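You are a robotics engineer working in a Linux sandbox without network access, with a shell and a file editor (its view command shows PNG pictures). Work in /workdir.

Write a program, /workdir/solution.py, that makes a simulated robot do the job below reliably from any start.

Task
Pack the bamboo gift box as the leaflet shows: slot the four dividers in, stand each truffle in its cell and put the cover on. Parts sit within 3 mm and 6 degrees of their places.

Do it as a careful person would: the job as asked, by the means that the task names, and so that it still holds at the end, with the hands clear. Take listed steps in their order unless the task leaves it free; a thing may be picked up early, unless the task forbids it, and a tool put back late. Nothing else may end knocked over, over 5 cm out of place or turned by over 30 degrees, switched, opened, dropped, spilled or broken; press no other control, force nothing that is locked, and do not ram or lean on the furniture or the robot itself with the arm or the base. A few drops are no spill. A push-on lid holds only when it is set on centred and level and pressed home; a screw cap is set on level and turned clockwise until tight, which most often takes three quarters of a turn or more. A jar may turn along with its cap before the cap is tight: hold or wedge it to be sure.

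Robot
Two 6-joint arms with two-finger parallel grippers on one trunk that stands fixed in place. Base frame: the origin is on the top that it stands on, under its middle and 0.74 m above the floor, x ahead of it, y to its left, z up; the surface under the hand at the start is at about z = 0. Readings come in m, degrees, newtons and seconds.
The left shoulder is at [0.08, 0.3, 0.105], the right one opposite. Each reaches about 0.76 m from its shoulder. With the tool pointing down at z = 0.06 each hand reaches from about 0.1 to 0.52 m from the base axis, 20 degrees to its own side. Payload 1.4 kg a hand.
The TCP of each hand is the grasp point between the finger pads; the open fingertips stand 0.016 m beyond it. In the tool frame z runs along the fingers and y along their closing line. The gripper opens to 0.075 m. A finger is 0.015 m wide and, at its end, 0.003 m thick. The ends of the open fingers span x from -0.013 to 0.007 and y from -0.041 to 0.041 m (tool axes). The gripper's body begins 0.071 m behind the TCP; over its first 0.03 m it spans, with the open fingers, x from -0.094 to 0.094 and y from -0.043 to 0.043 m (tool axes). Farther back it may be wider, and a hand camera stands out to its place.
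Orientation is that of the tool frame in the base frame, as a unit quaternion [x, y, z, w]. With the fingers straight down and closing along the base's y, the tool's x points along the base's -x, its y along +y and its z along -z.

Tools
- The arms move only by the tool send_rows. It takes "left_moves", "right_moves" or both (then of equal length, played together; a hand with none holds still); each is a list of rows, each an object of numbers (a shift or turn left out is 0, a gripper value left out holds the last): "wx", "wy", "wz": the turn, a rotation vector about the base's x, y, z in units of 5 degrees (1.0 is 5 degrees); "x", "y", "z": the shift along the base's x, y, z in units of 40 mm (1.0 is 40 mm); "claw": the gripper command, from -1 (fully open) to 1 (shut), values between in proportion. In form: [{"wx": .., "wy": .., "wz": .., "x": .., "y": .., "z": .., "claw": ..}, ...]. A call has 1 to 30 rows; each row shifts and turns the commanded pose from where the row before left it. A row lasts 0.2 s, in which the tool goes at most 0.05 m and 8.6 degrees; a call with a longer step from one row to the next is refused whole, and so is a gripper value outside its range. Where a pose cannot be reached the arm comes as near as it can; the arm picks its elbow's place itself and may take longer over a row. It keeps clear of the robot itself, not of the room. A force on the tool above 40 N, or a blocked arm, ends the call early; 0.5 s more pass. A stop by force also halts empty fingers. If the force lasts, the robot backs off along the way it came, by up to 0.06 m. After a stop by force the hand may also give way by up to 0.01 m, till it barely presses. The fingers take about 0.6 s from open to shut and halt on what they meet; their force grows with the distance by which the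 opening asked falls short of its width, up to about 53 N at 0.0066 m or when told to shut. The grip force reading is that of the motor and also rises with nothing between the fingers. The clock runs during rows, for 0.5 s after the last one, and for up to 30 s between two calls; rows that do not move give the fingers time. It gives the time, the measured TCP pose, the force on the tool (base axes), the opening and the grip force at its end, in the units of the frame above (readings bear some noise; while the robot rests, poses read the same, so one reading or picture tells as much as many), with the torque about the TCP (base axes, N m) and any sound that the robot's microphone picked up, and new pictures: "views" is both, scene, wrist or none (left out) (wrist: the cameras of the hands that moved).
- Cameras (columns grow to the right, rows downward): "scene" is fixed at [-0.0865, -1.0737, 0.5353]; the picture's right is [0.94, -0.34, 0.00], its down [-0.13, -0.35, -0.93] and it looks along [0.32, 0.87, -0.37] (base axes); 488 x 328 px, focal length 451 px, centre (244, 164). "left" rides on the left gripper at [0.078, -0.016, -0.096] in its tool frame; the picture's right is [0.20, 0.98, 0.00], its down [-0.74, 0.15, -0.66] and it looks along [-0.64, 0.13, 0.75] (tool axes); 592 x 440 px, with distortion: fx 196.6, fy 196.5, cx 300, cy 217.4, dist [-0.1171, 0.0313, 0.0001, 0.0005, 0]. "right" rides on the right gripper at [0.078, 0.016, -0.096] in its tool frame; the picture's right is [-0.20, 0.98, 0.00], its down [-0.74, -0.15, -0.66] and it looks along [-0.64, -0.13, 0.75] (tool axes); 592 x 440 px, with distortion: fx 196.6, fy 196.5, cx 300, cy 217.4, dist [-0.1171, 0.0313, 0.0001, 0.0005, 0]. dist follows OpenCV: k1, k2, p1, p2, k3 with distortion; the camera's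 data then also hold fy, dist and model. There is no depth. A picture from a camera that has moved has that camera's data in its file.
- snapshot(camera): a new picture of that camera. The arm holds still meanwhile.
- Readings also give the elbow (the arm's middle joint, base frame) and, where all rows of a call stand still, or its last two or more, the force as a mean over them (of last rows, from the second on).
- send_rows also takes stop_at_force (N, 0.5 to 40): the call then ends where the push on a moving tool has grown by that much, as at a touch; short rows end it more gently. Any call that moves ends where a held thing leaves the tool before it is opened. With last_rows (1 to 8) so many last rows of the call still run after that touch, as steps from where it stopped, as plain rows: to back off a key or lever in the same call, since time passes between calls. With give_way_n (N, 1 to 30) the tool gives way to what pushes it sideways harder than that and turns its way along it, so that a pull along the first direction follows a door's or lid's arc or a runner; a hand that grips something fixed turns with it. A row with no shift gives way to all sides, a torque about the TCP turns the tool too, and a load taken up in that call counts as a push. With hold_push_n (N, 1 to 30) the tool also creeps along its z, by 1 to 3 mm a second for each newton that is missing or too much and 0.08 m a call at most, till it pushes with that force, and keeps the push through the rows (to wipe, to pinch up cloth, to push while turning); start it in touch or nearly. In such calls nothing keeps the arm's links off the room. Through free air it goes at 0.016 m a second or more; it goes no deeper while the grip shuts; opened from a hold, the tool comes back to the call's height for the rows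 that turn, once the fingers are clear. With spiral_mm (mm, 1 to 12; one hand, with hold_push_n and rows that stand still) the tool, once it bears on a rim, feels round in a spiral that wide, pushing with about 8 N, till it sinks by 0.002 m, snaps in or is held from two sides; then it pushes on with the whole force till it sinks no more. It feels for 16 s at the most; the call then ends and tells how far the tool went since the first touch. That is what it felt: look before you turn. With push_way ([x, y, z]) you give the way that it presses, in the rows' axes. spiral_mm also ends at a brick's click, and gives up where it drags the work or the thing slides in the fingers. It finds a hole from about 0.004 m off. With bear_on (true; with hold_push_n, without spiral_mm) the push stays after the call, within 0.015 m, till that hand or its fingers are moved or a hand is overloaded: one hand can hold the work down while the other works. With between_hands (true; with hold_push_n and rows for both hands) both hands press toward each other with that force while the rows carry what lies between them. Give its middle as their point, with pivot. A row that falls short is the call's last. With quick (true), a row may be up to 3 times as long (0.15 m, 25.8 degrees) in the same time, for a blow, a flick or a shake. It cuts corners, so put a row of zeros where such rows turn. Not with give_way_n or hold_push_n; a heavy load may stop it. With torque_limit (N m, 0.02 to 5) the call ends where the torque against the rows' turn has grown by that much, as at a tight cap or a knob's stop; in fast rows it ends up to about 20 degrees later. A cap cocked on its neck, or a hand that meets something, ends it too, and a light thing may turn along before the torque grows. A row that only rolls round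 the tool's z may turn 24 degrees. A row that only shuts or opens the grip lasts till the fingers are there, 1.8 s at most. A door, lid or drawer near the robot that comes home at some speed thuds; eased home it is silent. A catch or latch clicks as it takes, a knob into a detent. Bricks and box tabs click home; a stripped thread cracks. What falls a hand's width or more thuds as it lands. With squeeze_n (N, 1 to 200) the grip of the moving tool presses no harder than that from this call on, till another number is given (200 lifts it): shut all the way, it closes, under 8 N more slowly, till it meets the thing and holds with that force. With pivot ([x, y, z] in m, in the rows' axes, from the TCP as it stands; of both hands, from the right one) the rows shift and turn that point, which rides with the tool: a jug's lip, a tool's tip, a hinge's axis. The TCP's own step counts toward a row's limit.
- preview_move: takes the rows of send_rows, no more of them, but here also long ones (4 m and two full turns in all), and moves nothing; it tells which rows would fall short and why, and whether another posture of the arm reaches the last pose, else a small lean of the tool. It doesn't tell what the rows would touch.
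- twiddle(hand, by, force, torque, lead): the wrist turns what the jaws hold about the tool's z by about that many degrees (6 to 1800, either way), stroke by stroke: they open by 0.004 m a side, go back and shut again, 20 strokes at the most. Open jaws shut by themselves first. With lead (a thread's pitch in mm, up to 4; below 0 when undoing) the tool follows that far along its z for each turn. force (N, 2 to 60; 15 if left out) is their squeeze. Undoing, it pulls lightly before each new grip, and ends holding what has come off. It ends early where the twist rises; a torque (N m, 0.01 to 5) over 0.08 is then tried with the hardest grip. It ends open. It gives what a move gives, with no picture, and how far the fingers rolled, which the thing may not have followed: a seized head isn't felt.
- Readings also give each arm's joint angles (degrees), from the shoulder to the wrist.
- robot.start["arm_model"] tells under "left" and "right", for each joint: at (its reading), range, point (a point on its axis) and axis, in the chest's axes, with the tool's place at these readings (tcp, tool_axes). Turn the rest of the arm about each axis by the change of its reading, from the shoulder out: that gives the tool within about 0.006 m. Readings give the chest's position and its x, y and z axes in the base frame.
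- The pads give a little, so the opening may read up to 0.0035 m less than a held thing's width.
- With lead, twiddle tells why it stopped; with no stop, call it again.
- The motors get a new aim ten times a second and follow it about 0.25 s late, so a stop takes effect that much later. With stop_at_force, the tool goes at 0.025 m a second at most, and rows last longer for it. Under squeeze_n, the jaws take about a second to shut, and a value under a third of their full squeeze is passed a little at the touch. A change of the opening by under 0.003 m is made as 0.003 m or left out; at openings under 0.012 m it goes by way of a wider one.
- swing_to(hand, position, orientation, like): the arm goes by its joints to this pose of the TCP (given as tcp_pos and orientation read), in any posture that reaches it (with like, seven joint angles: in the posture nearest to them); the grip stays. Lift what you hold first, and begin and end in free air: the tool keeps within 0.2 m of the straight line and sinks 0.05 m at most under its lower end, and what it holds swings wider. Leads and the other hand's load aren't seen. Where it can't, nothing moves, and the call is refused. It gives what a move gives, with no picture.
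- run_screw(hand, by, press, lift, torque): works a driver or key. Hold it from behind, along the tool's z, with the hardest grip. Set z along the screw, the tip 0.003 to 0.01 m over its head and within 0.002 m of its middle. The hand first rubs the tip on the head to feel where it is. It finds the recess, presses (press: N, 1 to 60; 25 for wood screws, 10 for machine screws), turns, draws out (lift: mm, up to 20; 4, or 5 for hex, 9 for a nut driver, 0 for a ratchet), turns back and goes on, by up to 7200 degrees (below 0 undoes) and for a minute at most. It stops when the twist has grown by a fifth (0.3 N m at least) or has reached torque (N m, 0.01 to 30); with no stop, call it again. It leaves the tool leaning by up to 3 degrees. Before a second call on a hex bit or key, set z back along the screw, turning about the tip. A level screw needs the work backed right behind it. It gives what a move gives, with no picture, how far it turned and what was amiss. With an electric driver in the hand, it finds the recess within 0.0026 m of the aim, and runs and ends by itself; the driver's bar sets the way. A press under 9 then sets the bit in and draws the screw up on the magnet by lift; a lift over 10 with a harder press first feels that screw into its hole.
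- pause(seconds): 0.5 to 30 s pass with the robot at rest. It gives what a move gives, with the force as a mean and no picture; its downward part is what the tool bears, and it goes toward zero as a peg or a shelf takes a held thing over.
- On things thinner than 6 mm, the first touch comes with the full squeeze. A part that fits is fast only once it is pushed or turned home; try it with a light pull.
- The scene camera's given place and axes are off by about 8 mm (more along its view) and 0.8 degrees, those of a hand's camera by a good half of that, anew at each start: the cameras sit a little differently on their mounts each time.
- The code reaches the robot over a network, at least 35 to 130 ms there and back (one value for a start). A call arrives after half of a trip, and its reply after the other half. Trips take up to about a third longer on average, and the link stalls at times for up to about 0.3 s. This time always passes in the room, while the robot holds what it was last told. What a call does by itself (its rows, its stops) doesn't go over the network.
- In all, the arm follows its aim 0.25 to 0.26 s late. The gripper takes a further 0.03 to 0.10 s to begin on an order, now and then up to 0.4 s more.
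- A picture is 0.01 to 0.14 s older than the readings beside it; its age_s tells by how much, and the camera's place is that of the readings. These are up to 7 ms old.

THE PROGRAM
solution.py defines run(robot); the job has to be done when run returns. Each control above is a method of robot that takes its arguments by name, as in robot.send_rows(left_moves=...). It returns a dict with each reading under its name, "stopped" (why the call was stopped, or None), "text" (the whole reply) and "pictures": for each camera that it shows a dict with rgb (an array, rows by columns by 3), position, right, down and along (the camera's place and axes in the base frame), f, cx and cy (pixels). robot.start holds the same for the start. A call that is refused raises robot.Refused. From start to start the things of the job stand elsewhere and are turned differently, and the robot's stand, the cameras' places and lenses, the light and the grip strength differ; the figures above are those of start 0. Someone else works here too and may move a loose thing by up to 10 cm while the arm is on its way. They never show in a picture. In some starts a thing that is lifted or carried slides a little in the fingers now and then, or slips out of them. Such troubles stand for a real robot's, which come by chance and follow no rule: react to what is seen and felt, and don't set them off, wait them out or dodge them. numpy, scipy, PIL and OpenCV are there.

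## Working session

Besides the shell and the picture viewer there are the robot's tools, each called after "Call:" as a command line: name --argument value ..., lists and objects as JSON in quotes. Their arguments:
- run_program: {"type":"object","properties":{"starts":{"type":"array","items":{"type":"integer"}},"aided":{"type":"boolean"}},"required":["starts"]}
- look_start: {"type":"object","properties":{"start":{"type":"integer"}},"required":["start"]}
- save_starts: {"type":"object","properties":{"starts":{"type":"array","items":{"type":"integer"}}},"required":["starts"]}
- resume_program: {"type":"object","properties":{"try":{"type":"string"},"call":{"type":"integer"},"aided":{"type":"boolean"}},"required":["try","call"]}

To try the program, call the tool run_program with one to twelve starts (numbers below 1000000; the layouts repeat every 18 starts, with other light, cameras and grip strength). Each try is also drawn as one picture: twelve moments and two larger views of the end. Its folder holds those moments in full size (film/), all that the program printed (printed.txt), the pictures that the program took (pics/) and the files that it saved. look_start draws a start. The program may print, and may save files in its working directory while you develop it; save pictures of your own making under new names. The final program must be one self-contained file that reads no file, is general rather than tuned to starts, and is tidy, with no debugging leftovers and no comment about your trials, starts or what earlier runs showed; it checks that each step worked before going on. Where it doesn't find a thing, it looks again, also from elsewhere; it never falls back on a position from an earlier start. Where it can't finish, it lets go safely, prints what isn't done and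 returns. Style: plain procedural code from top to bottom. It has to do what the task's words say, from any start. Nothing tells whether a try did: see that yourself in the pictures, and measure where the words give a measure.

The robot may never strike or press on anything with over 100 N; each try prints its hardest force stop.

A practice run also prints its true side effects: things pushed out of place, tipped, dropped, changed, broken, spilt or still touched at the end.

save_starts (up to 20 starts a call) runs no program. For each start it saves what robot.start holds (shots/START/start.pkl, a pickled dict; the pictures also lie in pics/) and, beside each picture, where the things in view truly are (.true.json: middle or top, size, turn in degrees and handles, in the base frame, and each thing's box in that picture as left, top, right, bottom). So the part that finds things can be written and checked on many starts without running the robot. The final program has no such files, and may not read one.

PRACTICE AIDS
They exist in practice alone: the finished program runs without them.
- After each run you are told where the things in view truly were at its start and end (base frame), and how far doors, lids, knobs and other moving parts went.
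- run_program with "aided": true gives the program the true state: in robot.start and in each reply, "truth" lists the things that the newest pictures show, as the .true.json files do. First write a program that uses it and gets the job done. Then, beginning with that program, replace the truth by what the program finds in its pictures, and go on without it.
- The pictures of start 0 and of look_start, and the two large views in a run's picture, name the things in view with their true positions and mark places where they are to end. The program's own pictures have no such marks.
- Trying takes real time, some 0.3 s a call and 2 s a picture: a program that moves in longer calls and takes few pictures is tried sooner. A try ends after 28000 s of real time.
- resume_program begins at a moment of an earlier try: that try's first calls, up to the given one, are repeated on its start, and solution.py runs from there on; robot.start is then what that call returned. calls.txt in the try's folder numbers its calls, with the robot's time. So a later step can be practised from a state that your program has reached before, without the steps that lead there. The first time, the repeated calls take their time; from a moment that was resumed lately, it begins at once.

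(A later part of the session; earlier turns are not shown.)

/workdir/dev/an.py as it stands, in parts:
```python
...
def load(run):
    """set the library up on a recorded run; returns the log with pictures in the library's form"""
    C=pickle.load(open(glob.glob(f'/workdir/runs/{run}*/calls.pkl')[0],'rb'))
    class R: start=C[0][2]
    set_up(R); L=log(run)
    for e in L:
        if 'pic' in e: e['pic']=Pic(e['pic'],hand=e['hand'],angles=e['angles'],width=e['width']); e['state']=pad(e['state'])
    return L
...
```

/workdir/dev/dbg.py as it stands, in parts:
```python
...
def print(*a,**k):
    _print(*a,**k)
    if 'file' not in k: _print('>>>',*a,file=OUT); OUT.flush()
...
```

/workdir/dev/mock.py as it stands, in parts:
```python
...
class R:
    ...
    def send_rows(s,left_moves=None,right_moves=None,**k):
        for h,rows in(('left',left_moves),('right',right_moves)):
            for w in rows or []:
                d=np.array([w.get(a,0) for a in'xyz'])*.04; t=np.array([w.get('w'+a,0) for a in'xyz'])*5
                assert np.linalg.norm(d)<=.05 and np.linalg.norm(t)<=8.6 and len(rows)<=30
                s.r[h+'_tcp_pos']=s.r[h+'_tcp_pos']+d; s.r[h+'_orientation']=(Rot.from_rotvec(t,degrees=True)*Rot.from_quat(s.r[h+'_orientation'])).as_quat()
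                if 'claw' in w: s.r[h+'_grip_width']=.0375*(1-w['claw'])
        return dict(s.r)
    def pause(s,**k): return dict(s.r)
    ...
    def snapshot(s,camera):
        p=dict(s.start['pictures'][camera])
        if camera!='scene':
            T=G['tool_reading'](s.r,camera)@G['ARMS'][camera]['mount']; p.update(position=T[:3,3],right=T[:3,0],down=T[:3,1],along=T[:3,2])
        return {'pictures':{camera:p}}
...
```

View /workdir/runs/030_start1/film.png

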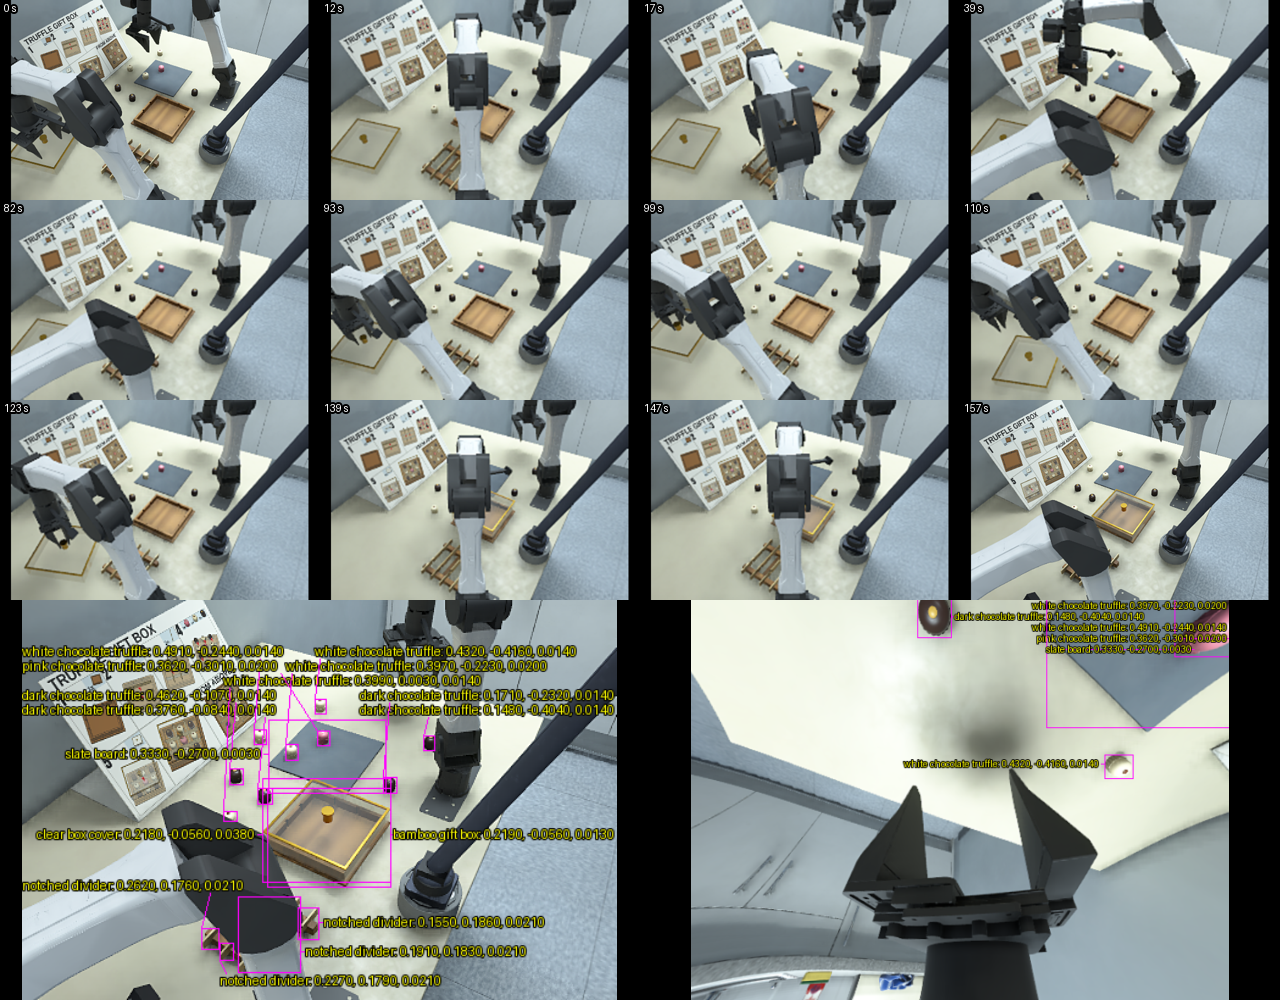

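```bash
cd /workdir; python - <<'E'
import pickle
C=pickle.load(open('runs/030_start1/calls.pkl','rb'))
for k in range(46,53):
    n,a,r=C[k]
    print(k,n,{x:(len(y) if isinstance(y,list) else y) for x,y in a.items()}, r.get('time_s'), r.get('stopped'), r.get('left_grip_width'), r.get('left_gripper_force'), r.get('left_tcp_pos'), [x for x in r if 'sound' in x or 'heard' in x])
    print('   ',[l for l in r['text'].split('\n') if not l.startswith(('left_','right_','chest','time'))][:4])
E
sed -n 385,395p runs/029_start3/calls.txt; grep -nE 'c38[4-9] |c39[0-9] ' runs/029_start3/trace.txt | cut -c1-200; ls runs/026_start0 runs/027_start0; cat runs/026_start0/printed.txt runs/027_start0/printed.txt | cut -c1-200 | head -90; cat dev/e7.py
```

```text
46 send_rows {'left_moves': 1, 'squeeze_n': 25} 97.2 None 0.0224 21.4 [0.4956, 0.2544, 0.0578] []
    ["left joints allow a turn about the tool's z of: [110.0, -130.0]"]
47 send_rows {'left_moves': 5} 98.8 None 0.0224 21.3 [0.496, 0.2541, 0.1202] []
    ["left joints allow a turn about the tool's z of: [110.0, -130.0]"]
48 send_rows {'left_moves': 8} 101.6 stopped in row 7 (left hand): the held thing left the tool; the commanded pose is now the measured one 0.0 22.3 [0.3416, 0.2702, 0.1207] []
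    ["left joints allow a turn about the tool's z of: [110.0, -130.0]", 'stopped in row 7 (left hand): the held thing left the tool; the commanded pose is now the measured one']
49 send_rows {'left_moves': 2} 102.6 None 0.0 22.7 [0.3368, 0.2705, 0.1224] []
    ["left joints allow a turn about the tool's z of: [110.0, -130.0]"]
50 snapshot {'camera': 'left'} None None None None None []
    ['taken']
51 send_rows {'left_moves': 1} 103.5 None 0.0 22.0 [0.3367, 0.2705, 0.1224] []
    ["left joints allow a turn about the tool's z of: [110.0, -130.0]"]
52 send_rows {'left_moves': 1} 104.3 None 0.0 22.9 [0.3367, 0.2705, 0.1224] []
    ["left joints allow a turn about the tool's z of: [110.0, -130.0]"]
385 422.3 s snapshot
386 423.6 s send_rows
387 424.3 s send_rows
388 425.2 s send_rows
389 426.1 s send_rows
390 427.3 s send_rows
391 428.4 s send_rows
392 429.2 s send_rows
393 429.9 s send_rows
394 430.7 s send_rows
395 431.4 s send_rows
378:t422.3 c384 pick_truffle right x1 to [ 291.2 -313.4   32.5] miss [ 0.1 -0.9 -0.8  0.1 -0.1  0.2] F[-0.6, -1.1, 2.6] w40.8  
381:t423.6 c386 grip right 31 -> 28.8 force 0.1
382:t424.3 c387 grip right 24 -> 25.0 force 1.1
383:t425.2 c388 grip right 30 -> 30.0 force 0.0
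384:t426.1 c389 grip right 24 -> 24.0 force 5.3
385:t428.4 c391 pick_truffle right x2 to [ 291.  -312.6   65.7] miss [-1.7 -0.7 -1.   0.  -0.5  0. ] F[0.3, 0.2, -1.7] w24.0  
387:t433.8 c398 grip right 32 -> 32.0 force 0.0
388:t435.0 c399 rise right x1 to [ 289.  -312.3   90. ] miss [-1.3 -0.4 -0.3 -0.   0.1  0.1] F[-0.4, -0.4, -2.4] w32.0  
1092:   track n23 pic396 sup 0.78 innov [ 0.9 -1.5 -0.1 -0.1 -0.1 -0. ]
1093:   track n1 pic393 sup 1.00 innov [-0.6  0.3 -0.4  0.1  0.1 -0. ]
1094:   track n1 pic394 sup 1.00 innov [-0.   0.1  0.2 -0.   0.1  0.1]
1095:   track n1 pic392 sup 0.91 innov [ 1.   0.4  0.5  0.  -0.1  0.1]
1097:   track n23 pic397 sup 0.73 innov [ 0.4  0.3 -0.4 -0.1 -0.1 -0.1]
1098:   inspect white pic397 [410.2  -6.8  22. ] d[ 1.2  0.9 -0. ] tilt 0 s2.06
1102:   track n23 pic398 sup 0.75 innov [ 0.5  0.6 -0.5  0.1 -0.2 -0.1]
1103:   see_again white pic398 [412.2  -5.4  22. ] d[2.  1.4 0. ] tilt 0 s1.75
1105:   track n23 pic399 sup 0.74 innov [-0.4  0.9 -0.2  0.   0.   0.3]
1106:   see_again white pic399 [412.7  -2.6  22. ] d[0.5 2.8 0. ] tilt 0 s1.53
runs/026_start0:
calls.txt
film.png
printed.txt
solution.py

runs/027_start0:
calls.txt
film.png
printed.txt
solution.py
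a 41 24.3 1 1.5 25.2/1.5>25.2/1.3 25.5/1.5>25.5/0.4 25.5/0.1>25.5/0.7 24.1/0.0>24.1/0.0 23.1/0.2>23.1/0.1 23.5/0.0>23.5/0.1 23.5/0.1>23.5/0.0 23.5/0.0>23.5/0.0 23.5/0.1>23.5/0.0 23.5/0.1>23.5/0.2 23.5
b 31 24.3 1 1.0 24.5/0.1>24.5/0.0 24.5/0.0>24.5/0.0 24.5/0.0>24.5/0.0 24.5/0.0>24.5/0.0 24.5/0.0>24.5/0.0 24.5/0.0>24.5/0.1 24.5/0.0>24.5/0.0 24.5/0.0>24.5/0.1 24.5/0.2>24.5/0.0 24.5/0.1>24.5/0.1 24.5
c 31 23 1 1.2 21.4/0.9>21.4/0.3 21.4/0.1>21.4/0.1 22.4/0.1>22.4/0.0 21.4/0.0>21.4/0.0 21.4/0.1>21.4/0.1 21.4/0.2>21.4/0.0 21.4/0.0>21.4/0.0 21.4/0.0>21.4/0.1 21.4/0.0>21.4/0.1 21.4/0.1>21.4/0.0 21.4/0
d 31 0 1 1.4 19.7/4.8>20.1/5.0 21.1/1.4>21.1/0.7 21.1/0.8>21.1/0.4 20.1/4.5>20.1/4.3 21.1/0.5>21.1/1.0 19.7/6.9>20.1/5.6 21.1/1.4>21.1/1.1 21.1/0.4>21.1/0.2 19.7/7.5>20.1/4.8 21.1/1.3>21.1/1.0 20.1/5.
e 41 0 1 2.0 19.0/16.3>20.1/5.9 20.4/2.6>20.4/3.2 20.1/3.9>20.1/3.9 20.7/2.0>20.7/1.7 20.1/3.0>20.1/3.3 20.7/1.9>20.7/2.2 20.4/3.2>20.4/3.3 20.7/2.9>20.7/2.3 20.4/3.1>20.4/3.5 20.1/4.2>20.1/4.4 20.4/2
a 31 24.3 1 0.9 24.5/3.4 24.5/4.3 24.8/2.5 24.5/4.4 24.1/3.7 25.5/1.1 25.2/2.5 24.5/2.9 25.2/2.3 24.5/3.3 24.5/3.7 24.8/2.3 24.5/3.7 24.8/2.5 24.5/3.1 25.2/2.2 24.5/3.4 24.5/3.8 24.8/2.1 24.5/3.8 24.1
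b 41 24.3 1 1.6 24.1/5.0 24.1/5.4 25.5/1.3 24.1/4.4 25.5/0.7 24.1/4.1 24.1/5.2 24.1/4.9 24.1/4.6 24.1/5.2 24.1/5.6 24.1/4.9 24.1/5.6 24.1/6.0 24.1/5.8 24.1/6.2 25.2/1.1 24.1/4.2 24.1/5.0 24.1/4.4 24.1
c 31 25 1 0.9 24.8/2.2 24.5/3.5 24.8/2.3 24.5/3.5 24.5/3.8 24.8/2.4 24.5/3.5 24.1/4.3 25.5/0.7 24.1/4.8 25.5/0.4 24.8/2.1 24.5/3.4 24.5/4.3 24.8/2.4 24.5/3.5 24.1/4.4 24.8/2.1 24.5/3.6 24.1/5.0 24.8/2
d 31 25 2 0.8 24.5/3.8 24.5/4.7 23.8/6.8 24.5/3.6 24.8/2.4 24.5/4.0 25.2/2.2 24.5/3.4 24.5/4.8 24.8/2.2 25.2/1.6 24.8/2.9 24.5/3.7 24.8/2.3 25.2/1.8 24.8/3.4 24.5/4.3 24.8/2.9 24.5/3.8 24.5/4.3 24.8/2
e 31 23.5 1 1.0 24.5/4.2 24.5/4.4 24.8/2.4 24.5/3.5 24.5/4.5 24.8/2.0 24.5/3.4 24.1/4.2 24.8/3.1 24.5/3.5 25.2/2.0 24.5/3.6 24.5/4.1 24.8/1.9 25.2/1.4 24.8/3.0 24.5/4.1 24.8/2.7 24.5/3.9 24.5/4.7 25.5
f 41 23.5 1 1.8 24.1/4.8 25.5/0.7 25.5/0.2 23.5/10.5 22.4/0.1 22.4/0.0 22.4/0.1 22.4/0.0 22.4/0.1 22.4/0.1 22.4/0.1 22.4/0.1 22.4/0.1 22.4/0.1 22.4/0.0 22.8/0.0 22.8/0.1 22.8/0.0 22.8/0.1 22.8/0.2 22.
def run(robot):
    set_up(robot); h='right'; R=[]
    move(h,pointing((.3,-.3,.09),0))
    def prev(goal):
        here=links(h,ARMS[h]['aim'],False)[-1]
        (end,),(m,)=solve(h,goal)
        if m<0: return 'x'
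        p=way_to(h,ARMS[h]['angles'],end,.035)[[-1]]
        t=robot.preview_move(right_moves=rows_along(np.concatenate([[here],p])))['text']
        return '.' if 'every' in t else 'o' if 'another' in t else '#'
    for P in[(.142,-.293),(.142,-.23),(.075,-.068)]:
      for z in(.027,.06,.09):
        for lean in(-33,-25,-15,0,15):
            print(P,z,'%3d'%lean,''.join(prev(pointing((*P,z),yaw*DEG,lean*DEG)) for yaw in range(-120,166,15)))
    print(move(h,pointing((.142,-.293,.07),0))['text'][:400])
    print(tool_pose(h)[:3,3],links(h,ARMS[h]['aim'],False)[-1][:3,3])
    print(send(h,[{'z':.5}])['text'][:300]); print(tool_pose(h)[:3,3])
```

View /workdir/runs/029_start3/film.png

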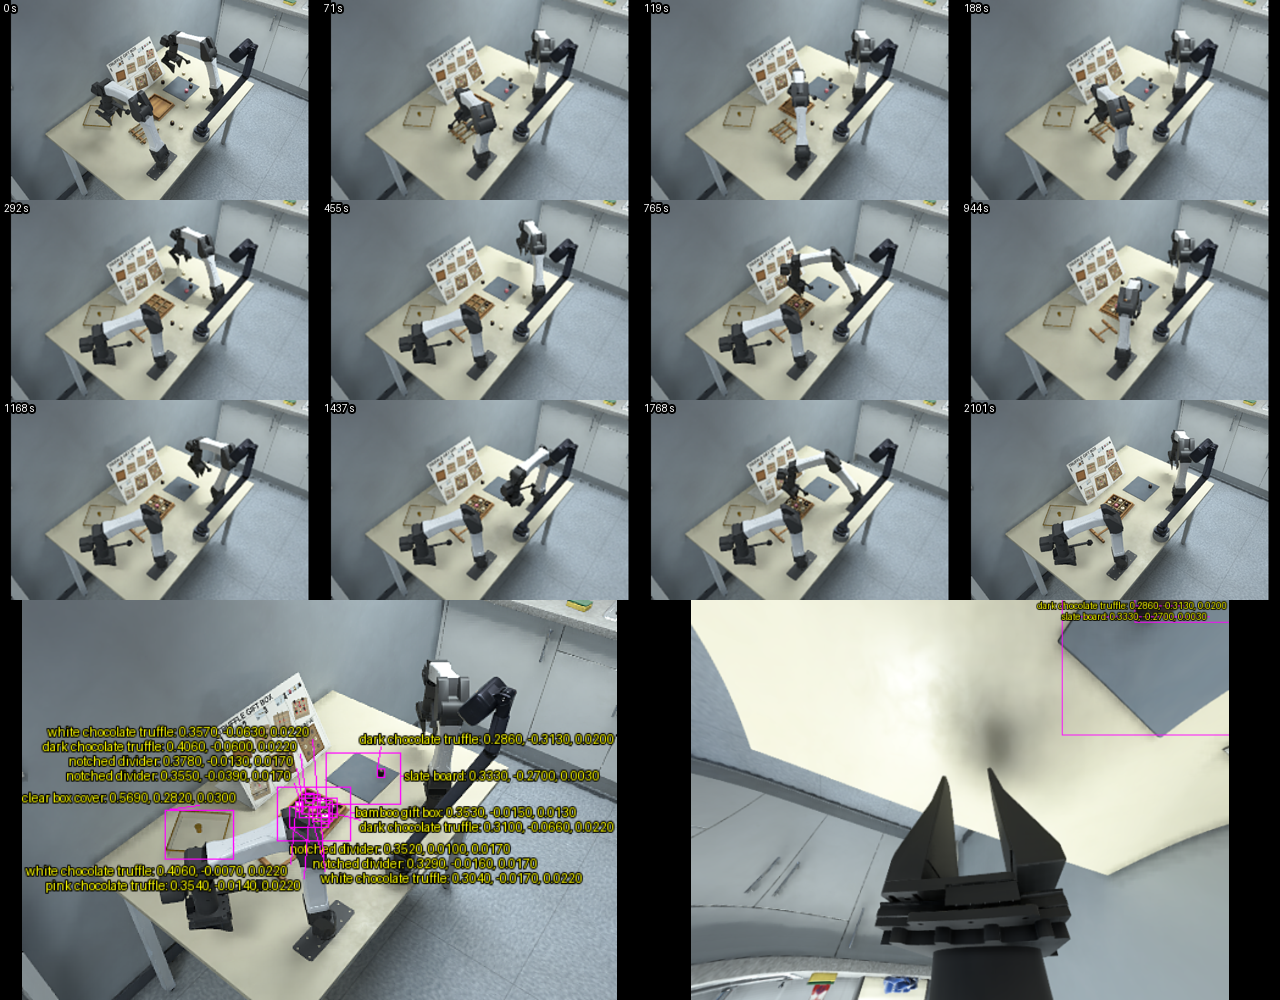

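```bash
cd /workdir; tail -22 runs/026_start0/solution.py; echo; echo -----; tail -22 runs/027_start0/solution.py; cat runs/026_start0/printed.txt | cut -c1-700; cat runs/027_start0/printed.txt | cut -c1-900; cat runs/028_start3/printed.txt; grep grip runs/028_start3/trace.txt | head -60
```

```text
def run(robot):
    def grip(w, rows=0, **k):
        r = robot.send_rows(right_moves=[{"claw": 1 - w / 37.5}] + [{"x": 0.0}] * rows, **k)
        return f"{r['right_grip_width']*1e3:.1f}/{r['right_gripper_force']}", r["time_s"]
    for name, start, w, sq in (("a", 41, 24.3, 1), ("b", 31, 24.3, 1), ("c", 31, 23, 1), ("d", 31, 0, 1), ("e", 41, 0, 1)):
        out = []
        for i in range(14):
            _, t0 = grip(start)
            a, t1 = grip(w, squeeze_n=sq)
            r = robot.send_rows(right_moves=[{"x": 0.0}] * 5)
            out.append(f"{a}>{r['right_grip_width']*1e3:.1f}/{r['right_gripper_force']}")
        print(name, start, w, sq, round(t1 - t0, 1), " ".join(out))
    grip(41)

-----
def run(robot):
    def grip(w, rows=0, **k):
        r = robot.send_rows(right_moves=[{"claw": 1 - w / 37.5}] + [{"x": 0.0}] * rows, **k)
        return f"{r['right_grip_width']*1e3:.1f}/{r['right_gripper_force']}", r["time_s"]
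    for name, start, w, sq in (("a", 31, 24.3, 1), ("b", 41, 24.3, 1), ("c", 31, 25, 1), ("d", 31, 25, 2),("e", 31, 23.5, 1), ("f", 41, 23.5, 1)):
        out = []
        for i in range(24):
            _, t0 = grip(start)
            a, t1 = grip(w, squeeze_n=sq)
            out.append(a)
        print(name, start, w, sq, round(t1 - t0, 1), " ".join(out))
    grip(41)
a 41 24.3 1 1.5 25.2/1.5>25.2/1.3 25.5/1.5>25.5/0.4 25.5/0.1>25.5/0.7 24.1/0.0>24.1/0.0 23.1/0.2>23.1/0.1 23.5/0.0>23.5/0.1 23.5/0.1>23.5/0.0 23.5/0.0>23.5/0.0 23.5/0.1>23.5/0.0 23.5/0.1>23.5/0.2 23.5/0.0>23.5/0.1 23.5/0.1>23.5/0.0 23.5/0.1>23.5/0.2 23.5/0.1>23.5/0.1
b 31 24.3 1 1.0 24.5/0.1>24.5/0.0 24.5/0.0>24.5/0.0 24.5/0.0>24.5/0.0 24.5/0.0>24.5/0.0 24.5/0.0>24.5/0.0 24.5/0.0>24.5/0.1 24.5/0.0>24.5/0.0 24.5/0.0>24.5/0.1 24.5/0.2>24.5/0.0 24.5/0.1>24.5/0.1 24.5/0.0>24.5/0.1 24.5/0.0>24.5/0.2 24.5/0.0>24.5/0.0 24.5/0.0>24.5/0.0
c 31 23 1 1.2 21.4/0.9>21.4/0.3 21.4/0.1>21.4/0.1 22.4/0.1>22.4/0.0 21.4/0.0>21.4/0.0 21.4/0.1>21.4/0.1 21.4/0.2>21.4/0.0 21.4/0.0>21.4/0.0 21.4/0.0>21.4/0.1 21.4/0.0>21.4/0.1 21.4/0.1>21.4/0.0 21.4/0.1>21.4/0.1 21.4/0.1>21.4/0.1 22.4/0.0>22.4/0.0 21.4/0.1>21.4/0.0
d 31 0 1 1.4 19.7/4.8>20.1/5.0 21.1/1.4>21.1/0.7 21.1/0.8>21.1/0.4 20.1/4.5>20.1/4.3 21.1/0.5>21.1/1.0 19.7/6.9>20.1/5.6 21.1/1.4>21.1/1.1 21.1/0.4>21.1/0.2 19.7/7.5>20.1/4.8 21.1/1.3>21.1/1.0 20.1/5.0>20.1/5.1 21.1/1.1>21.1/0.2 19.4/11.5>20.1/5.5 19.4/17.7>20.1/5.3
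e 41 0 1 2.0 19.0/16.3>20.1/5.9 20.4/2.6>20.4/3.2 20.1/3.9>20.1/3.9 20.7/2.0>20.7/1.7 20.1/3.0>20.1/3.3 20.7/1.9>20.7/2.2 20.4/3.2>20.4/3.3 20.7/2.9>20.7/2.3 20.4/3.1>20.4/3.5 20.1/4.2>20.1/4.4 20.4/2.5>20.4/2.5 20.4/3.6>20.4/2.9 20.7/1.7>20.7/2.0 20.4/3.3>20.4/3.6
a 31 24.3 1 0.9 24.5/3.4 24.5/4.3 24.8/2.5 24.5/4.4 24.1/3.7 25.5/1.1 25.2/2.5 24.5/2.9 25.2/2.3 24.5/3.3 24.5/3.7 24.8/2.3 24.5/3.7 24.8/2.5 24.5/3.1 25.2/2.2 24.5/3.4 24.5/3.8 24.8/2.1 24.5/3.8 24.1/4.1 24.8/2.9 24.5/3.5 24.1/4.0
b 41 24.3 1 1.6 24.1/5.0 24.1/5.4 25.5/1.3 24.1/4.4 25.5/0.7 24.1/4.1 24.1/5.2 24.1/4.9 24.1/4.6 24.1/5.2 24.1/5.6 24.1/4.9 24.1/5.6 24.1/6.0 24.1/5.8 24.1/6.2 25.2/1.1 24.1/4.2 24.1/5.0 24.1/4.4 24.1/5.3 24.1/5.5 24.1/5.3 25.2/1.4
c 31 25 1 0.9 24.8/2.2 24.5/3.5 24.8/2.3 24.5/3.5 24.5/3.8 24.8/2.4 24.5/3.5 24.1/4.3 25.5/0.7 24.1/4.8 25.5/0.4 24.8/2.1 24.5/3.4 24.5/4.3 24.8/2.4 24.5/3.5 24.1/4.4 24.8/2.1 24.5/3.6 24.1/5.0 24.8/2.9 24.5/4.1 24.1/4.9 24.8/2.8
d 31 25 2 0.8 24.5/3.8 24.5/4.7 23.8/6.8 24.5/3.6 24.8/2.4 24.5/4.0 25.2/2.2 24.5/3.4 24.5/4.8 24.8/2.2 25.2/1.6 24.8/2.9 24.5/3.7 24.8/2.3 25.2/1.8 24.8/3.4 24.5/4.3 24.8/2.9 24.5/3.8 24.5/4.3 24.8/2.6 24.5/3.7 24.5/4.4 24.8/3.0
e 31 23.5 1 1.0 24.5/4.2 24.5/4.4 24.8/2.4 24.5/3.5 24.5/4.5 24.8/2.0 24.5/3.4 24.1/4.2 24.8/3.1 24.5/3.5 25.2/2.0 24.5/3.6 24.5/4.1 24.8/1.9 25.2/1.4 24.8/3.0 24.5/4.1 24.8/2.7 24.5/3.9 24.5/4.7 25.5/1.0 25.2/2.3 24.5/3.5 24.5/3.8
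f 41 23.5 1 1.8 24.1/4.8 25.5/0.7 25.5/0.2 23.5/10.5 22.4/0.1 22.4/0.0 22.4/0.1 22.4/0.0 22.4/0.1 22.4/0.1 22.4/0.1 22.4/0.1 22.4/0.1 22.4/0.1 22.4/0.0 22.8/0.0 22.8/0.1 22.8/0.0 22.8/0.1 22.8/0.2 22.8/0.1 22.8/0.0 22.8/0.1 22.8/0.1
Trying again, as the divider doesn't go down into its slots
Trying again, as the divider doesn't go down into its slots
Starting a step afresh, as the divider doesn't go down into its slots
Trying again, as the divider doesn't go down into its slots
Giving up, as a step has failed too often
Not done: 4 of the dividers, 9 of the truffles and the cover.
done 0 0 off calls 683 pics 196 cpu 51
t66.6 c37 grip left 19 -> 19.0 force 0.1
t73.8 c46 grip left 0 -> 2.0 force 52.4
t175.4 c159 grip left 15 -> 15.0 force 0.0
t185.1 c164 grip left 19 -> 19.0 force 0.1
t190.5 c171 grip left 0 -> 2.2 force 52.2
t212.4 c194 grip left 15 -> 15.2 force 0.1
t223.0 c200 grip left 19 -> 19.2 force 0.1
t229.2 c208 grip left 0 -> 2.0 force 51.7
t250.8 c234 grip left 15 -> 15.0 force 0.0
t261.4 c240 grip left 19 -> 19.0 force 0.0
t275.2 c259 grip left 0 -> 2.0 force 52.1
t307.1 c300 grip left 15 -> 15.0 force 0.1
t318.6 c306 grip left 19 -> 19.0 force 0.0
t327.1 c318 grip left 0 -> 2.0 force 51.2
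t358.4 c357 grip left 15 -> 15.0 force 0.0
t370.1 c363 grip left 19 -> 19.0 force 0.1
t390.4 c389 grip left 0 -> 2.0 force 52.2
t437.4 c444 grip left 15 -> 15.0 force 0.0
t448.4 c450 grip left 19 -> 19.0 force 0.1
t457.6 c462 grip left 0 -> 2.0 force 52.6
t485.6 c495 grip left 15 -> 15.0 force 0.1
t497.1 c501 grip left 19 -> 19.0 force 0.0
t509.1 c516 grip left 0 -> 2.0 force 51.9
t526.3 c536 grip left 15 -> 15.0 force 0.1
t536.6 c542 grip left 19 -> 19.0 force 0.1
t543.7 c550 grip left 0 -> 2.0 force 51.5
t562.5 c572 grip left 15 -> 15.0 force 0.1
t573.5 c578 grip left 19 -> 19.0 force 0.0
t583.7 c591 grip left 0 -> 2.0 force 52.3
t606.5 c619 grip left 15 -> 15.0 force 0.1
t617.2 c625 grip left 19 -> 19.0 force 0.1
t623.5 c633 grip left 0 -> 2.0 force 52.2
t662.1 c679 grip left 15 -> 15.0 force 0.0
```

```bash
cd /workdir; for r in runs/01[4-9]* runs/02[0-3]*; do echo "=== $r"; tail -16 $r/solution.py | cut -c1-220; echo "--"; head -c 1200 $r/printed.txt; done 2>/dev/null | head -300
```

```text
=== runs/014_start4
import numpy as np
def claw(w): return float(np.clip(1-(w-0.7)/37.5,-1,1))
def run(robot):
    def g(w,sq,rows=2):
        r=robot.send_rows(right_moves=[{"claw":claw(w)}]*rows,squeeze_n=sq); return round(r["right_grip_width"]*1e3,1),r["right_gripper_force"]
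    for w,sq,op in ((25,200,42),(24.5,200,42),(24,200,42),(24,200,32),(24,3.5,42),(24,3.5,32),(23,3.5,32),(23,3.5,42),(22,3,32),(22,2,32),(0,2,32),(0,3.5,32)):
        out=[]
        for k in range(7):
            g(op,200); out.append(g(w,sq))
        r=robot.pause(seconds=2)
        print(w,sq,op,out,round(r["right_grip_width"]*1e3,1),r["right_gripper_force"])
    g(42,200)
--
25 200 42 [(24.8, 4.8), (24.5, 0.1), (24.5, 0.2), (24.5, 0.1), (24.5, 0.1), (24.5, 0.0), (24.5, 0.1)] 24.5 0.1
24.5 200 42 [(23.4, 0.0), (23.4, 0.1), (23.4, 0.0), (23.4, 0.0), (23.4, 0.1), (23.4, 0.0), (23.4, 0.1)] 23.4 0.0
24 200 42 [(23.4, 0.0), (23.4, 0.0), (23.4, 0.0), (23.4, 0.2), (23.4, 0.2), (23.4, 0.0), (23.4, 0.1)] 23.4 0.1
24 200 32 [(23.4, 0.1), (23.4, 0.2), (23.4, 0.0), (23.4, 0.0), (23.4, 0.1), (23.4, 0.0), (23.4, 0.0)] 23.4 0.0
24 3.5 42 [(23.8, 0.1), (23.8, 0.0), (23.0, 0.2), (23.0, 0.0), (23.0, 0.0), (23.4, 0.0), (23.4, 0.1)] 23.4 0.0
24 3.5 32 [(24.5, 0.1), (24.5, 0.2), (24.5, 0.0), (24.5, 0.1), (24.5, 0.1), (24.5, 0.1), (24.5, 0.1)] 24.5 0.0
23 3.5 32 [(22.3, 0.2), (21.6, 1.2), (22.0, 1.5), (22.0, 0.3), (21.2, 1.9), (21.6, 1.4), (21.6, 0.6)] 21.6 0.6
23 3.5 42 [(21.2, 2.8), (23.0, 0.1), (23.0, 0.0), (23.0, 0.1), (23.0, 0.0), (23.0, 0.2), (23.0, 0.0)] 23.0 0.1
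22 3 32 [(21.6, 1.0), (20.5, 6.0), (21.6, 0.9), (20.2, 7.1), (20.5, 6.6), (20.5, 5.0), (21.6, 1.2)] 21.6 1.1
22 2 32 [(20.2, 7.3), (21.6, 1.5), (20.5, 5.4), (22.0, 1.3), (20.2, 6.9), (21.6, 1.4), (22.0, 1.0)] 21.2 0.0
0 2 32 [(18.7, 2.7), (18.7, 4.1), (18.0, 6.4), (18.7, 3.5), (19.1, 1.7), (18.7, 3.9), (18.0,=== runs/015_start4
import numpy as np
def claw(w): return float(np.clip(1-(w-0.7)/37.5,-1,1))
def run(robot):
    def g(w,sq,rows=2):
        r=robot.send_rows(right_moves=[{"claw":claw(w)}]*rows,squeeze_n=sq); return round(r["right_grip_width"]*1e3,1),r["right_gripper_force"]
    def p():
        r=robot.pause(seconds=3); return round(r["right_grip_width"]*1e3,1),r["right_gripper_force"]
    for w in (26,25.5,25,25,24.7,24.4,24.4,24.4,24.1,24.1,24.1,25,25.5):
        print(w,g(34,200),g(w+3.2,200),g(w,200),p())
    g(42,200)
--
26 (33.1, 0.1) (29.2, 0.0) (25.6, 2.0) (25.6, 2.1)
25.5 (33.5, 0.0) (28.4, 0.1) (24.8, 3.2) (24.8, 2.7)
25 (33.1, 0.0) (28.1, 0.0) (24.8, 4.1) (24.8, 4.3)
25 (33.8, 0.1) (27.7, 0.0) (24.1, 7.0) (24.1, 6.7)
24.7 (33.1, 0.0) (27.4, 0.1) (24.1, 9.4) (24.1, 9.1)
24.4 (33.1, 0.1) (27.0, 0.0) (24.1, 8.9) (24.1, 8.4)
24.4 (33.1, 0.0) (27.0, 0.0) (24.1, 8.5) (24.1, 8.8)
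24.4 (33.1, 0.1) (27.0, 0.1) (24.1, 8.6) (24.1, 8.3)
24.1 (33.1, 0.0) (27.0, 0.0) (24.5, 6.9) (24.5, 6.4)
24.1 (33.1, 0.1) (26.3, 0.5) (24.1, 8.9) (24.1, 9.4)
24.1 (33.1, 0.1) (27.0, 0.1) (24.5, 6.4) (24.5, 6.9)
25 (33.1, 0.0) (27.4, 0.0) (24.8, 3.8) (24.8, 3.0)
25.5 (32.8, 0.1) (28.1, 0.0) (23.8, 12.9) (23.8, 13.3)
=== runs/016_start4
import numpy as np
def claw(w): return float(np.clip(1-w/37.5,-1,1))
def run(robot):
    T=[0]
    def g(w,sq,rows=2):
        r=robot.send_rows(right_moves=[{"claw":claw(w)}]*rows,squeeze_n=sq); T.append(r["time_s"]); return "%.1f/%.1f"%(r["right_grip_width"]*1e3,r["right_gripper_force"])
    for w,op in ((23.5,41),(23.5,31),(23,41),(23,31),(22.5,41),(22.5,31)):
        out=[]
        for k in range(16):
            g(op+(k%4)*.7,200); out.append(g(w,3))
        print(w,op,'dt%.1f'%(T[-1]-T[-2]),*out)
    g(42,200)
--
23.5 41 dt2.7 24.5/6.2 23.8/0.0 21.6/0.1 21.6/0.0 22.7/0.1 23.8/0.1 21.6/0.1 23.8/0.1 22.7/0.0 23.8/0.0 23.8/0.2 21.6/0.1 22.7/0.0 23.8/0.1 21.6/0.1 21.6/0.0
23.5 31 dt1.3 23.8/0.0 22.7/0.1 22.7/0.1 22.7/0.1 23.8/0.1 23.0/0.1 22.0/0.0 23.0/0.2 23.8/0.1 22.0/0.0 22.0/0.0 23.0/0.0 22.0/0.0 22.0/0.0 22.0/0.1 23.0/0.1
23 41 dt2.0 23.0/0.1 23.8/0.1 23.8/0.1 22.0/0.1 23.0/0.1 23.8/0.1 21.2/0.6 21.2/0.6 23.4/0.1 23.8/0.1 21.6/0.1 22.7/0.1 23.0/0.0 23.8/0.1 22.0/0.0 22.0/0.0
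23 31 dt1.3 23.8/0.0 23.0/0.0 22.0/0.1 23.0/0.0 21.2/0.5 21.2/0.1 22.3/0.1 23.4/0.0 21.2/0.8 21.6/0.6 22.3/0.1 21.6/0.8 23.4/0.1 21.6/0.1 23.8/0.1 21.6/0.1
22.5 41 dt2.0 22.7/0.0 20.9/1.6 21.2/1.2 22.3/0.1 20.9/1.7 21.2/1.3 21.2/0.2 22.3/0.0 23.0/0.1 23.0/0.1 21.2/0.5 22.3/0.1 23.4/0.1 20.9/1.8 21.2/1.4 22.0/0.1
22.5 31 dt1.3 21.2/0.7 22.3/0.1 23.0/0.2 23.0/0.1 22.3/0.0 21.6/0.3 22.3/0.0 23.4/0.1 21.6/0.1 21.6/0.4 22.7/0.0 20.9/1.1 21.2/1.1 22.0/0.2 22.0/0.0 23.0/0.0
=== runs/017_start4
    print('small steps from 28 (left right left right ...)')
    for d in (0.5,1,1.4,1.6,2,2.5,2.9):
        out=[]
        for k in range(3):
            g([40]); a=g([28]); b=g([28-d]); c=g([28-d]); out.append(np.r_[a[0],b[0],c[0]])
        print(d,'|'.join(f(o) for o in out))
    for d in (3.05,3.3,4,5,6.2,10):
        out=[]
        for k in range(12):
            g([41]); g([24.6+d]); out.append(g([24.6]))
        print(d,f(out))
    for n in (2,4,8):
        out=[]
        for k in range(8):
            g([41]); g([32]); out.append(g(np.linspace(32,24.6,n+1)[1:]))
        print('ramp',n,f(out))
--
small steps from 28 (left right left right ...)
0.5 28.1 28.1 28.1|28.1 28.1 28.1|28.1 28.1 28.1
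1 28.1 28.1 28.1|28.1 28.1 28.1|28.1 28.1 28.1
1.4 28.1 28.1 28.1|28.1 28.1 28.1|28.1 28.1 28.1
1.6 28.1 28.1 28.1|28.1 28.1 28.1|28.1 28.1 28.1
2 28.1 24.8 24.8|28.1 24.8 24.8|28.1 24.8 24.8
2.5 28.1 24.8 24.8|28.1 24.8 24.8|28.1 24.8 24.8
2.9 28.1 24.8 24.8|28.1 24.8 24.8|28.1 24.8 24.8
3.05 24.8 24.8 24.8 24.8 24.8 24.8 24.8 24.8 24.8 24.8 24.8 24.8 24.8 24.8 24.8 24.8 24.8 24.8 24.8 24.8 24.8 24.8 24.8 24.8
3.3 24.8 24.8 24.8 24.8 24.8 24.8 24.8 24.8 24.8 24.8 24.8 24.8 24.8 24.8 24.8 24.8 24.8 24.8 24.8 24.8 24.8 24.8 24.8 24.8
4 24.8 24.8 24.8 24.8 24.8 24.8 24.8 24.8 24.8 24.8 24.8 24.8 24.8 24.8 24.8 24.8 24.8 24.8 24.8 24.8 24.8 24.8 24.8 24.8
5 24.8 24.8 24.8 24.8 24.8 24.8 24.8 24.8 24.8 24.8 24.8 24.8 24.8 24.8 24.8 24.8 24.8 24.8 24.8 24.8 24.8 24.8 24.8 24.8
6.2 24.8 24.8 24.8 24.8 24.8 24.8 24.8 24.8 24.8 24.8 24.8 24.8 24.8 24.8 24.8 24.8 24.8 24.8 24.8 24.8 24.8 24.8 24.8 24.8
10 24.8 24.8 24.8 24.8 24.8 24.8 24.8 24.8 24.8 24.8 24.8 24.8 24.8 24.8 24.8 24.8 24.8 24.8 24.8 24.8 24.8 24.8 24.8 24.8
ramp 2 24.8 24.8 24.8 25.2 24.8 25.2 24.8 24.1 24.8 24.1 24.8 24.8 24.8 2=== runs/018_start4
import numpy as np
def claw(w): return float(np.clip(1-w/37.5,-1,1))
def run(robot):
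    def g(w):
        r=robot.send_rows(right_moves=[{"claw":claw(w)}]); return "%.1f/%.1f"%(r["right_grip_width"]*1e3,r["right_gripper_force"])
    for w in (25.8,25.2,24.6,24.0):
        out=[]
        for k in range(12):
            if k%4==0: g(41); g(32)
            a=g(w+3.1); out.append(g(w))
        print(w,a,*out)
    g(42)
--
25.8 29.2/0.1 25.9/0.6 24.5/5.8 25.6/1.3 25.9/0.8 25.9/1.2 26.3/1.2 24.5/5.9 25.6/1.3 25.9/0.9 25.9/1.1 26.3/0.6 24.5/5.8
25.2 28.1/0.0 24.5/6.3 25.6/1.9 24.1/6.7 25.6/1.8 24.5/6.9 24.8/0.0 24.8/0.2 24.8/0.0 24.8/0.0 24.8/0.0 24.8/0.0 24.8/0.1
24.6 28.1/0.0 24.8/0.1 24.8/0.0 24.8/0.1 24.8/0.0 24.8/0.0 24.8/0.1 24.8/0.1 24.8/0.2 24.8/0.0 24.8/0.0 24.8/0.1 24.8/0.1
24.0 27.0/0.0 23.8/0.0 23.8/0.1 23.8/0.0 23.8/0.0 23.8/0.1 23.8/0.0 23.8/0.1 23.8/0.1 23.8/0.0 23.8/0.1 23.8/0.1 23.8/0.1
=== runs/019_start4
import numpy as np
def claw(w): return float(np.clip(1-w/37.5,-1,1))
def run(robot):
    def g(w):
        r=robot.send_rows(right_moves=[{"claw":claw(w)}]); return "%.1f/%.1f"%(r["right_grip_width"]*1e3,r["right_gripper_force"])
    for w,op in ((25.8,30.5),(25.8,32),(25.8,35),(25.2,30),(25.2,32),(24.6,30),(24.6,32),(24.6,41)):
        out=[]
        for k in range(12):
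            if k%6==0: g(41)
            a=g(op); out.append(g(w))
        print(w,op,a,*out)
    g(42)
--
25.8 30.5 30.2/0.1 25.9/0.9 26.3/0.0 26.3/0.1 26.3/0.0 26.3/0.0 26.3/0.1 26.3/0.1 26.3/0.0 26.3/0.1 26.3/0.1 26.3/0.0 26.3/0.1
25.8 32 32.0/0.1 26.3/0.1 26.3/0.0 26.3/0.1 26.3/0.0 26.3/0.0 26.3/0.1 26.3/0.0 26.3/0.0 26.3/0.0 26.3/0.0 26.3/0.0 26.3/0.1
25.8 35 35.3/0.2 26.3/0.0 26.3/0.1 26.3/0.0 26.3/0.0 26.3/0.0 26.3/0.1 26.3/0.0 26.3/0.0 26.3/0.1 26.3/0.1 26.3/0.1 26.3/0.1
25.2 30 30.2/0.1 25.2/0.2 25.2/0.1 25.2/0.1 25.2/0.0 25.2/0.0 25.2/0.0 25.2/0.1 25.2/0.1 25.2/0.0 25.2/0.0 25.2/0.1 25.2/0.1
25.2 32 32.0/0.0 25.2/0.0 25.2/0.1 25.2/0.1 25.2/0.0 25.2/0.1 25.2/0.0 25.2/0.1 25.2/0.0 25.2/0.1 25.2/0.0 25.2/0.1 25.2/0.0
24.6 30 30.2/0.2 24.1/0.1 24.1/0.1 24.1/0.0 24.1/0.1 24.1/0.0 24.1/0.0 24.1/0.0 24.1/0.1 24.1/0.1 24.1/0.1 24.1/0.1 24.1/0.0
24.6 32 32.0/0.1 24.1/0.0 24.1/0.0 24.1/0.1 24.1/0.0 24.1/0.1 24.1/0.0 24.1/0.0 24.1/0.0 24.1/0.1 24.1/0.1 24.1/0.0 24.1/0.1
24.6 41 41.0/0.1 24.1/0.1 24.1/0.2 24.1/0.1 24.1/0.1 24.1/0.0 24.1/0.1 24.1/0.1 24.1/0.1 24.1/0.1 24.1/0.0 24.1/0.0 24.1/0.0
=== runs/020_start4
import numpy as np
def claw(w): return float(np.clip(1-w/37.5,-1,1))
def run(robot):
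    def g(w,dz=0):
        m=[{"claw":claw(w),"z":dz}]
        r=robot.send_rows(right_moves=m,left_moves=m); return [r["left_grip_width"]*1e3,r["right_grip_width"]*1e3,r["left_gripper_force"],r["right_gripper_force"]]
    f=lambda a:' '.join('%.1f'%x for x in np.ravel(a))
    s=0.02
    for op in (30,35,40,45,50,55,60,65,70):
        out=[]
        for k in range(10):
            g(op); s=-s; out.append(g(25,s))
        out=np.array(out)
        print(op,f(np.sort(out[:,:2].ravel())),'F',f(np.sort(out[:,2:].ravel())[-4:]))
    r=robot.snapshot(camera='left'); print(list(r), r['text'][:300])
--
30 24.5 24.5 24.5 24.5 24.5 24.5 24.5 24.5 24.5 24.5 25.6 25.6 25.6 25.6 25.6 25.6 25.6 25.6 25.6 25.6 F 0.1 0.1 0.2 0.2
35 24.5 24.5 24.5 24.5 24.5 24.5 24.5 24.5 24.5 24.5 25.6 25.6 25.6 25.6 25.6 25.6 25.6 25.6 25.6 25.6 F 0.1 0.1 0.1 0.1
40 24.5 24.5 24.5 24.5 24.5 24.5 24.5 24.5 24.5 24.5 25.6 25.6 25.6 25.6 25.6 25.6 25.6 25.6 25.6 25.6 F 0.1 0.1 0.2 0.2
45 24.5 24.5 24.5 24.5 24.5 24.5 24.5 24.5 24.5 24.5 25.6 25.6 25.6 25.6 25.6 25.6 25.6 25.6 25.6 25.6 F 0.1 0.1 0.1 0.1
50 24.5 24.5 24.5 24.5 24.5 24.5 24.5 24.5 24.5 24.5 25.6 25.6 25.6 25.6 25.6 25.6 25.6 25.6 25.6 25.6 F 0.1 0.1 0.1 0.1
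55 24.5 24.5 24.5 24.5 24.5 24.5 24.5 24.5 24.5 24.5 25.6 25.6 25.6 25.6 25.6 25.6 25.6 25.6 25.6 25.6 F 0.1 0.1 0.1 0.2
60 24.5 24.5 24.5 24.5 24.5 24.5 24.5 24.5 24.5 24.5 25.6 25.6 25.6 25.6 25.6 25.6 25.6 25.6 25.6 25.6 F 0.1 0.1 0.2 0.2
65 24.5 24.5 24.5 24.5 24.5 24.5 24.5 24.5 24.5 24.5 25.6 25.6 25.6 25.6 25.6 25.6 25.6 25.6 25.6 25.6 F 0.1 0.1 0.1 0.2
70 24.5 24.5 24.5 24.8 24.8 24.8 24.8 24.8 24.8 24.8 24.8 24.8 24.8 24.8 25.2 25.2 25.2 25.2 25.2 25.2 F 0.2 0.2 0.2 0.2
['stopped', 'text', 'taken', 'truth', 'pictures'] taken
=== runs/021_start4
import numpy as np
def claw(w): return float(np.clip(1-w/37.5,-1,1))
def run(robot):
    T=[0]
    def g(w,rows=1,**k):
        r=robot.send_rows(right_moves=[{"claw":claw(w)}]*rows,**k); T.append(r["time_s"]); return r["right_grip_width"]*1e3,r["right_gripper_force"]
    out=[]; s=1
    for k in range(60):
        w,f=PROTO(g); out.append("%.1f/%.1f%s"%(w,f,'*' if T[-1]-T[-2]>1.6 else ''))
        if w+f/3.3<23.8: break
        g(34)
        if k>=10:
            robot.send_rows(right_moves=[{"y":s*(0.1 if k>10 else 0.05)}]); s=-s
    print(len(out),*out)
    g(42)
def PROTO(g): return g(0,squeeze_n=1)
--
60 25.6/1.8* 24.8/2.9 25.6/2.6 24.8/3.5 24.8/4.1 25.2/2.5 24.8/3.1 25.2/2.3 25.6/1.8 24.5/5.2 25.2/2.9 25.6/1.9* 24.8/3.0* 24.8/3.4* 24.8/5.4* 24.5/5.3* 24.5/5.2* 24.5/5.1* 24.8/3.0* 24.8/3.5* 24.5/4.0* 24.8/2.6* 24.8/4.0* 24.5/4.8* 24.5/4.5* 24.5/5.0* 24.8/2.8* 25.6/2.3* 24.8/2.8* 24.8/3.8* 24.5/4.6* 24.5/5.0* 24.8/2.3* 24.5/3.7* 24.5/4.0* 24.8/3.1* 24.5/3.4* 24.5/4.2* 24.8/2.5* 24.8/1.5* 24.5/2.8* 24.8/1.7* 25.2/1.2* 24.5/2.9* 24.5/3.6* 24.8/2.2* 24.5/3.9* 23.8/6.4* 24.5/3.0* 24.1/4.0* 24.5/2.3* 24.8/0.8* 24.5/2.9* 24.8/1.9* 24.5/3.4* 24.8/2.5* 24.5/3.4* 23.0/18.5* 25.2/0.9* 24.5/2.6*
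=== runs/022_start3
def run(robot):
    robot.pause(seconds=0.5)
--
=== runs/023_start4
import numpy as np
def claw(w): return float(np.clip(1-w/37.5,-1,1))
def run(robot):
    T=[0]
    def g(w,rows=1,**k):
        r=robot.send_rows(right_moves=[{"claw":claw(w)}]*rows,**k); T.append(r["time_s"]); return r["right_grip_width"]*1e3,r["right_gripper_force"]
    out=[]; s=1
    for k in range(130):
        w,f=PROTO(g); out.append("%.1f/%.1f"%(w,f))
        if f<0.4 and w<24: break
        g(34)
        if k>=10 and k%5==0:
            robot.send_rows(right_moves=[{"y":s*(0.1 if k>10 else 0.05)}]); s=-s
    print(len(out),*out)
    g(42)
def PROTO(g): return g(23.3,squeeze_n=1)
--
130 25.6/1.8 24.8/2.9 25.6/2.6 24.8/3.5 24.8/4.0 24.5/4.5 25.2/2.8 24.8/3.8 25.2/2.5 25.6/1.3 25.2/2.9 24.8/3.5 24.8/4.6 25.2/2.7 24.8/3.3 24.8/4.4 24.5/5.3 25.2/3.6 24.8/3.9 24.5/5.1 24.5/4.9 25.2/3.2 24.8/3.2 24.5/4.4 24.5/4.9 24.5/5.3 24.5/4.7 24.5/4.7 24.8/3.2 24.8/3.9 24.5/4.5 24.5/5.3 25.2/2.5 25.6/2.0 25.6/1.1 24.5/4.6 24.5/5.0 25.2/3.0 24.8/3.6 24.5/4.8 24.5/4.7 24.5/4.5 24.5/5.8 25.6/1.4 24.5/4.5 24.5/4.8 24.5/4.8 24.5/5.5 25.2/3.5 24.8/3.6 25.2/3.1 24.8/4.1 25.2/2.3 25.6/2.0 24.5/5.2 24.5/4.5 24.5/5.4 24.5/5.1 25.6/0.7 25.2/2.2 24.8/3.6 24.8/4.3 24.5/5.1 24.5/4.8 24.5/5.0 24.5/5.3 24.5/5.5 25.6/2.1 24.5/4.9 25.2/3.0 24.8/4.2 24.8/4.1 25.2/2.5 24.8/3.6 24.5/4.4 24.5/4.9 24.5/5.2 24.5/4.8 25.6/1.2 25.2/2.6 24.8/3.9 24.5/4.5 24.5/5.3 24.5/5.6 24.8/3.0 24.8/3.9 25.2/2.5 24.8/3.1 25.2/2.7 25.6/1.9 24.8/2.8 24.8/4.3 24.5/3.9 24.5/5.1 24.8/2.5 24.8/3.7 24.5/4.4 24.5/4.7 25.6/0.8 24.5/4.5 25.6/1.0 25.2/2.1 24.8/2.8 24.5/4.4 24.5/4.1 24.8/2.7 25.2/1.6 24.8/2.8 25.2/2.5 24.8/2.9 24.5/4.1 24.5/4.5 24.8/2.3 24.5/3.5 24.5/3.6 24.8/2.7 24.5/3.5 24.5/4.0 24.8/2.9 25.2/1.9 24.8/2.9 24.5/3.7 25.6/0.8 24.5/3.6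 25.6/0.8 25.6/0.8 24.8/1.5 24.5/3.4 23.8/6.4 24.5/3.4
```

```bash
cd /workdir; cat > solution.py <<'E'
def run(robot):
    def st(r): print(r['time_s'], r['right_grip_width'], r['right_gripper_force'], r['right_tcp_pos'], r['stopped'], [l for l in r['text'].split('\n') if not l.startswith(('left','right','chest','time'))][:4])
    def tr():
        s=robot.snapshot(camera='right'); print([{k:t[k] for k in t if k!='box'} for t in s['truth'] if 'dark' in t['name'] and abs(t['centre'][1]+.313)<.02])
    st(robot.start); tr()
    for i in range(4): st(robot.pause(seconds=0.5))
    tr()
    for i in range(6): st(robot.send_rows(right_moves=[{'z':0.1}]))
    tr()
E
```

```text
(no output)
```

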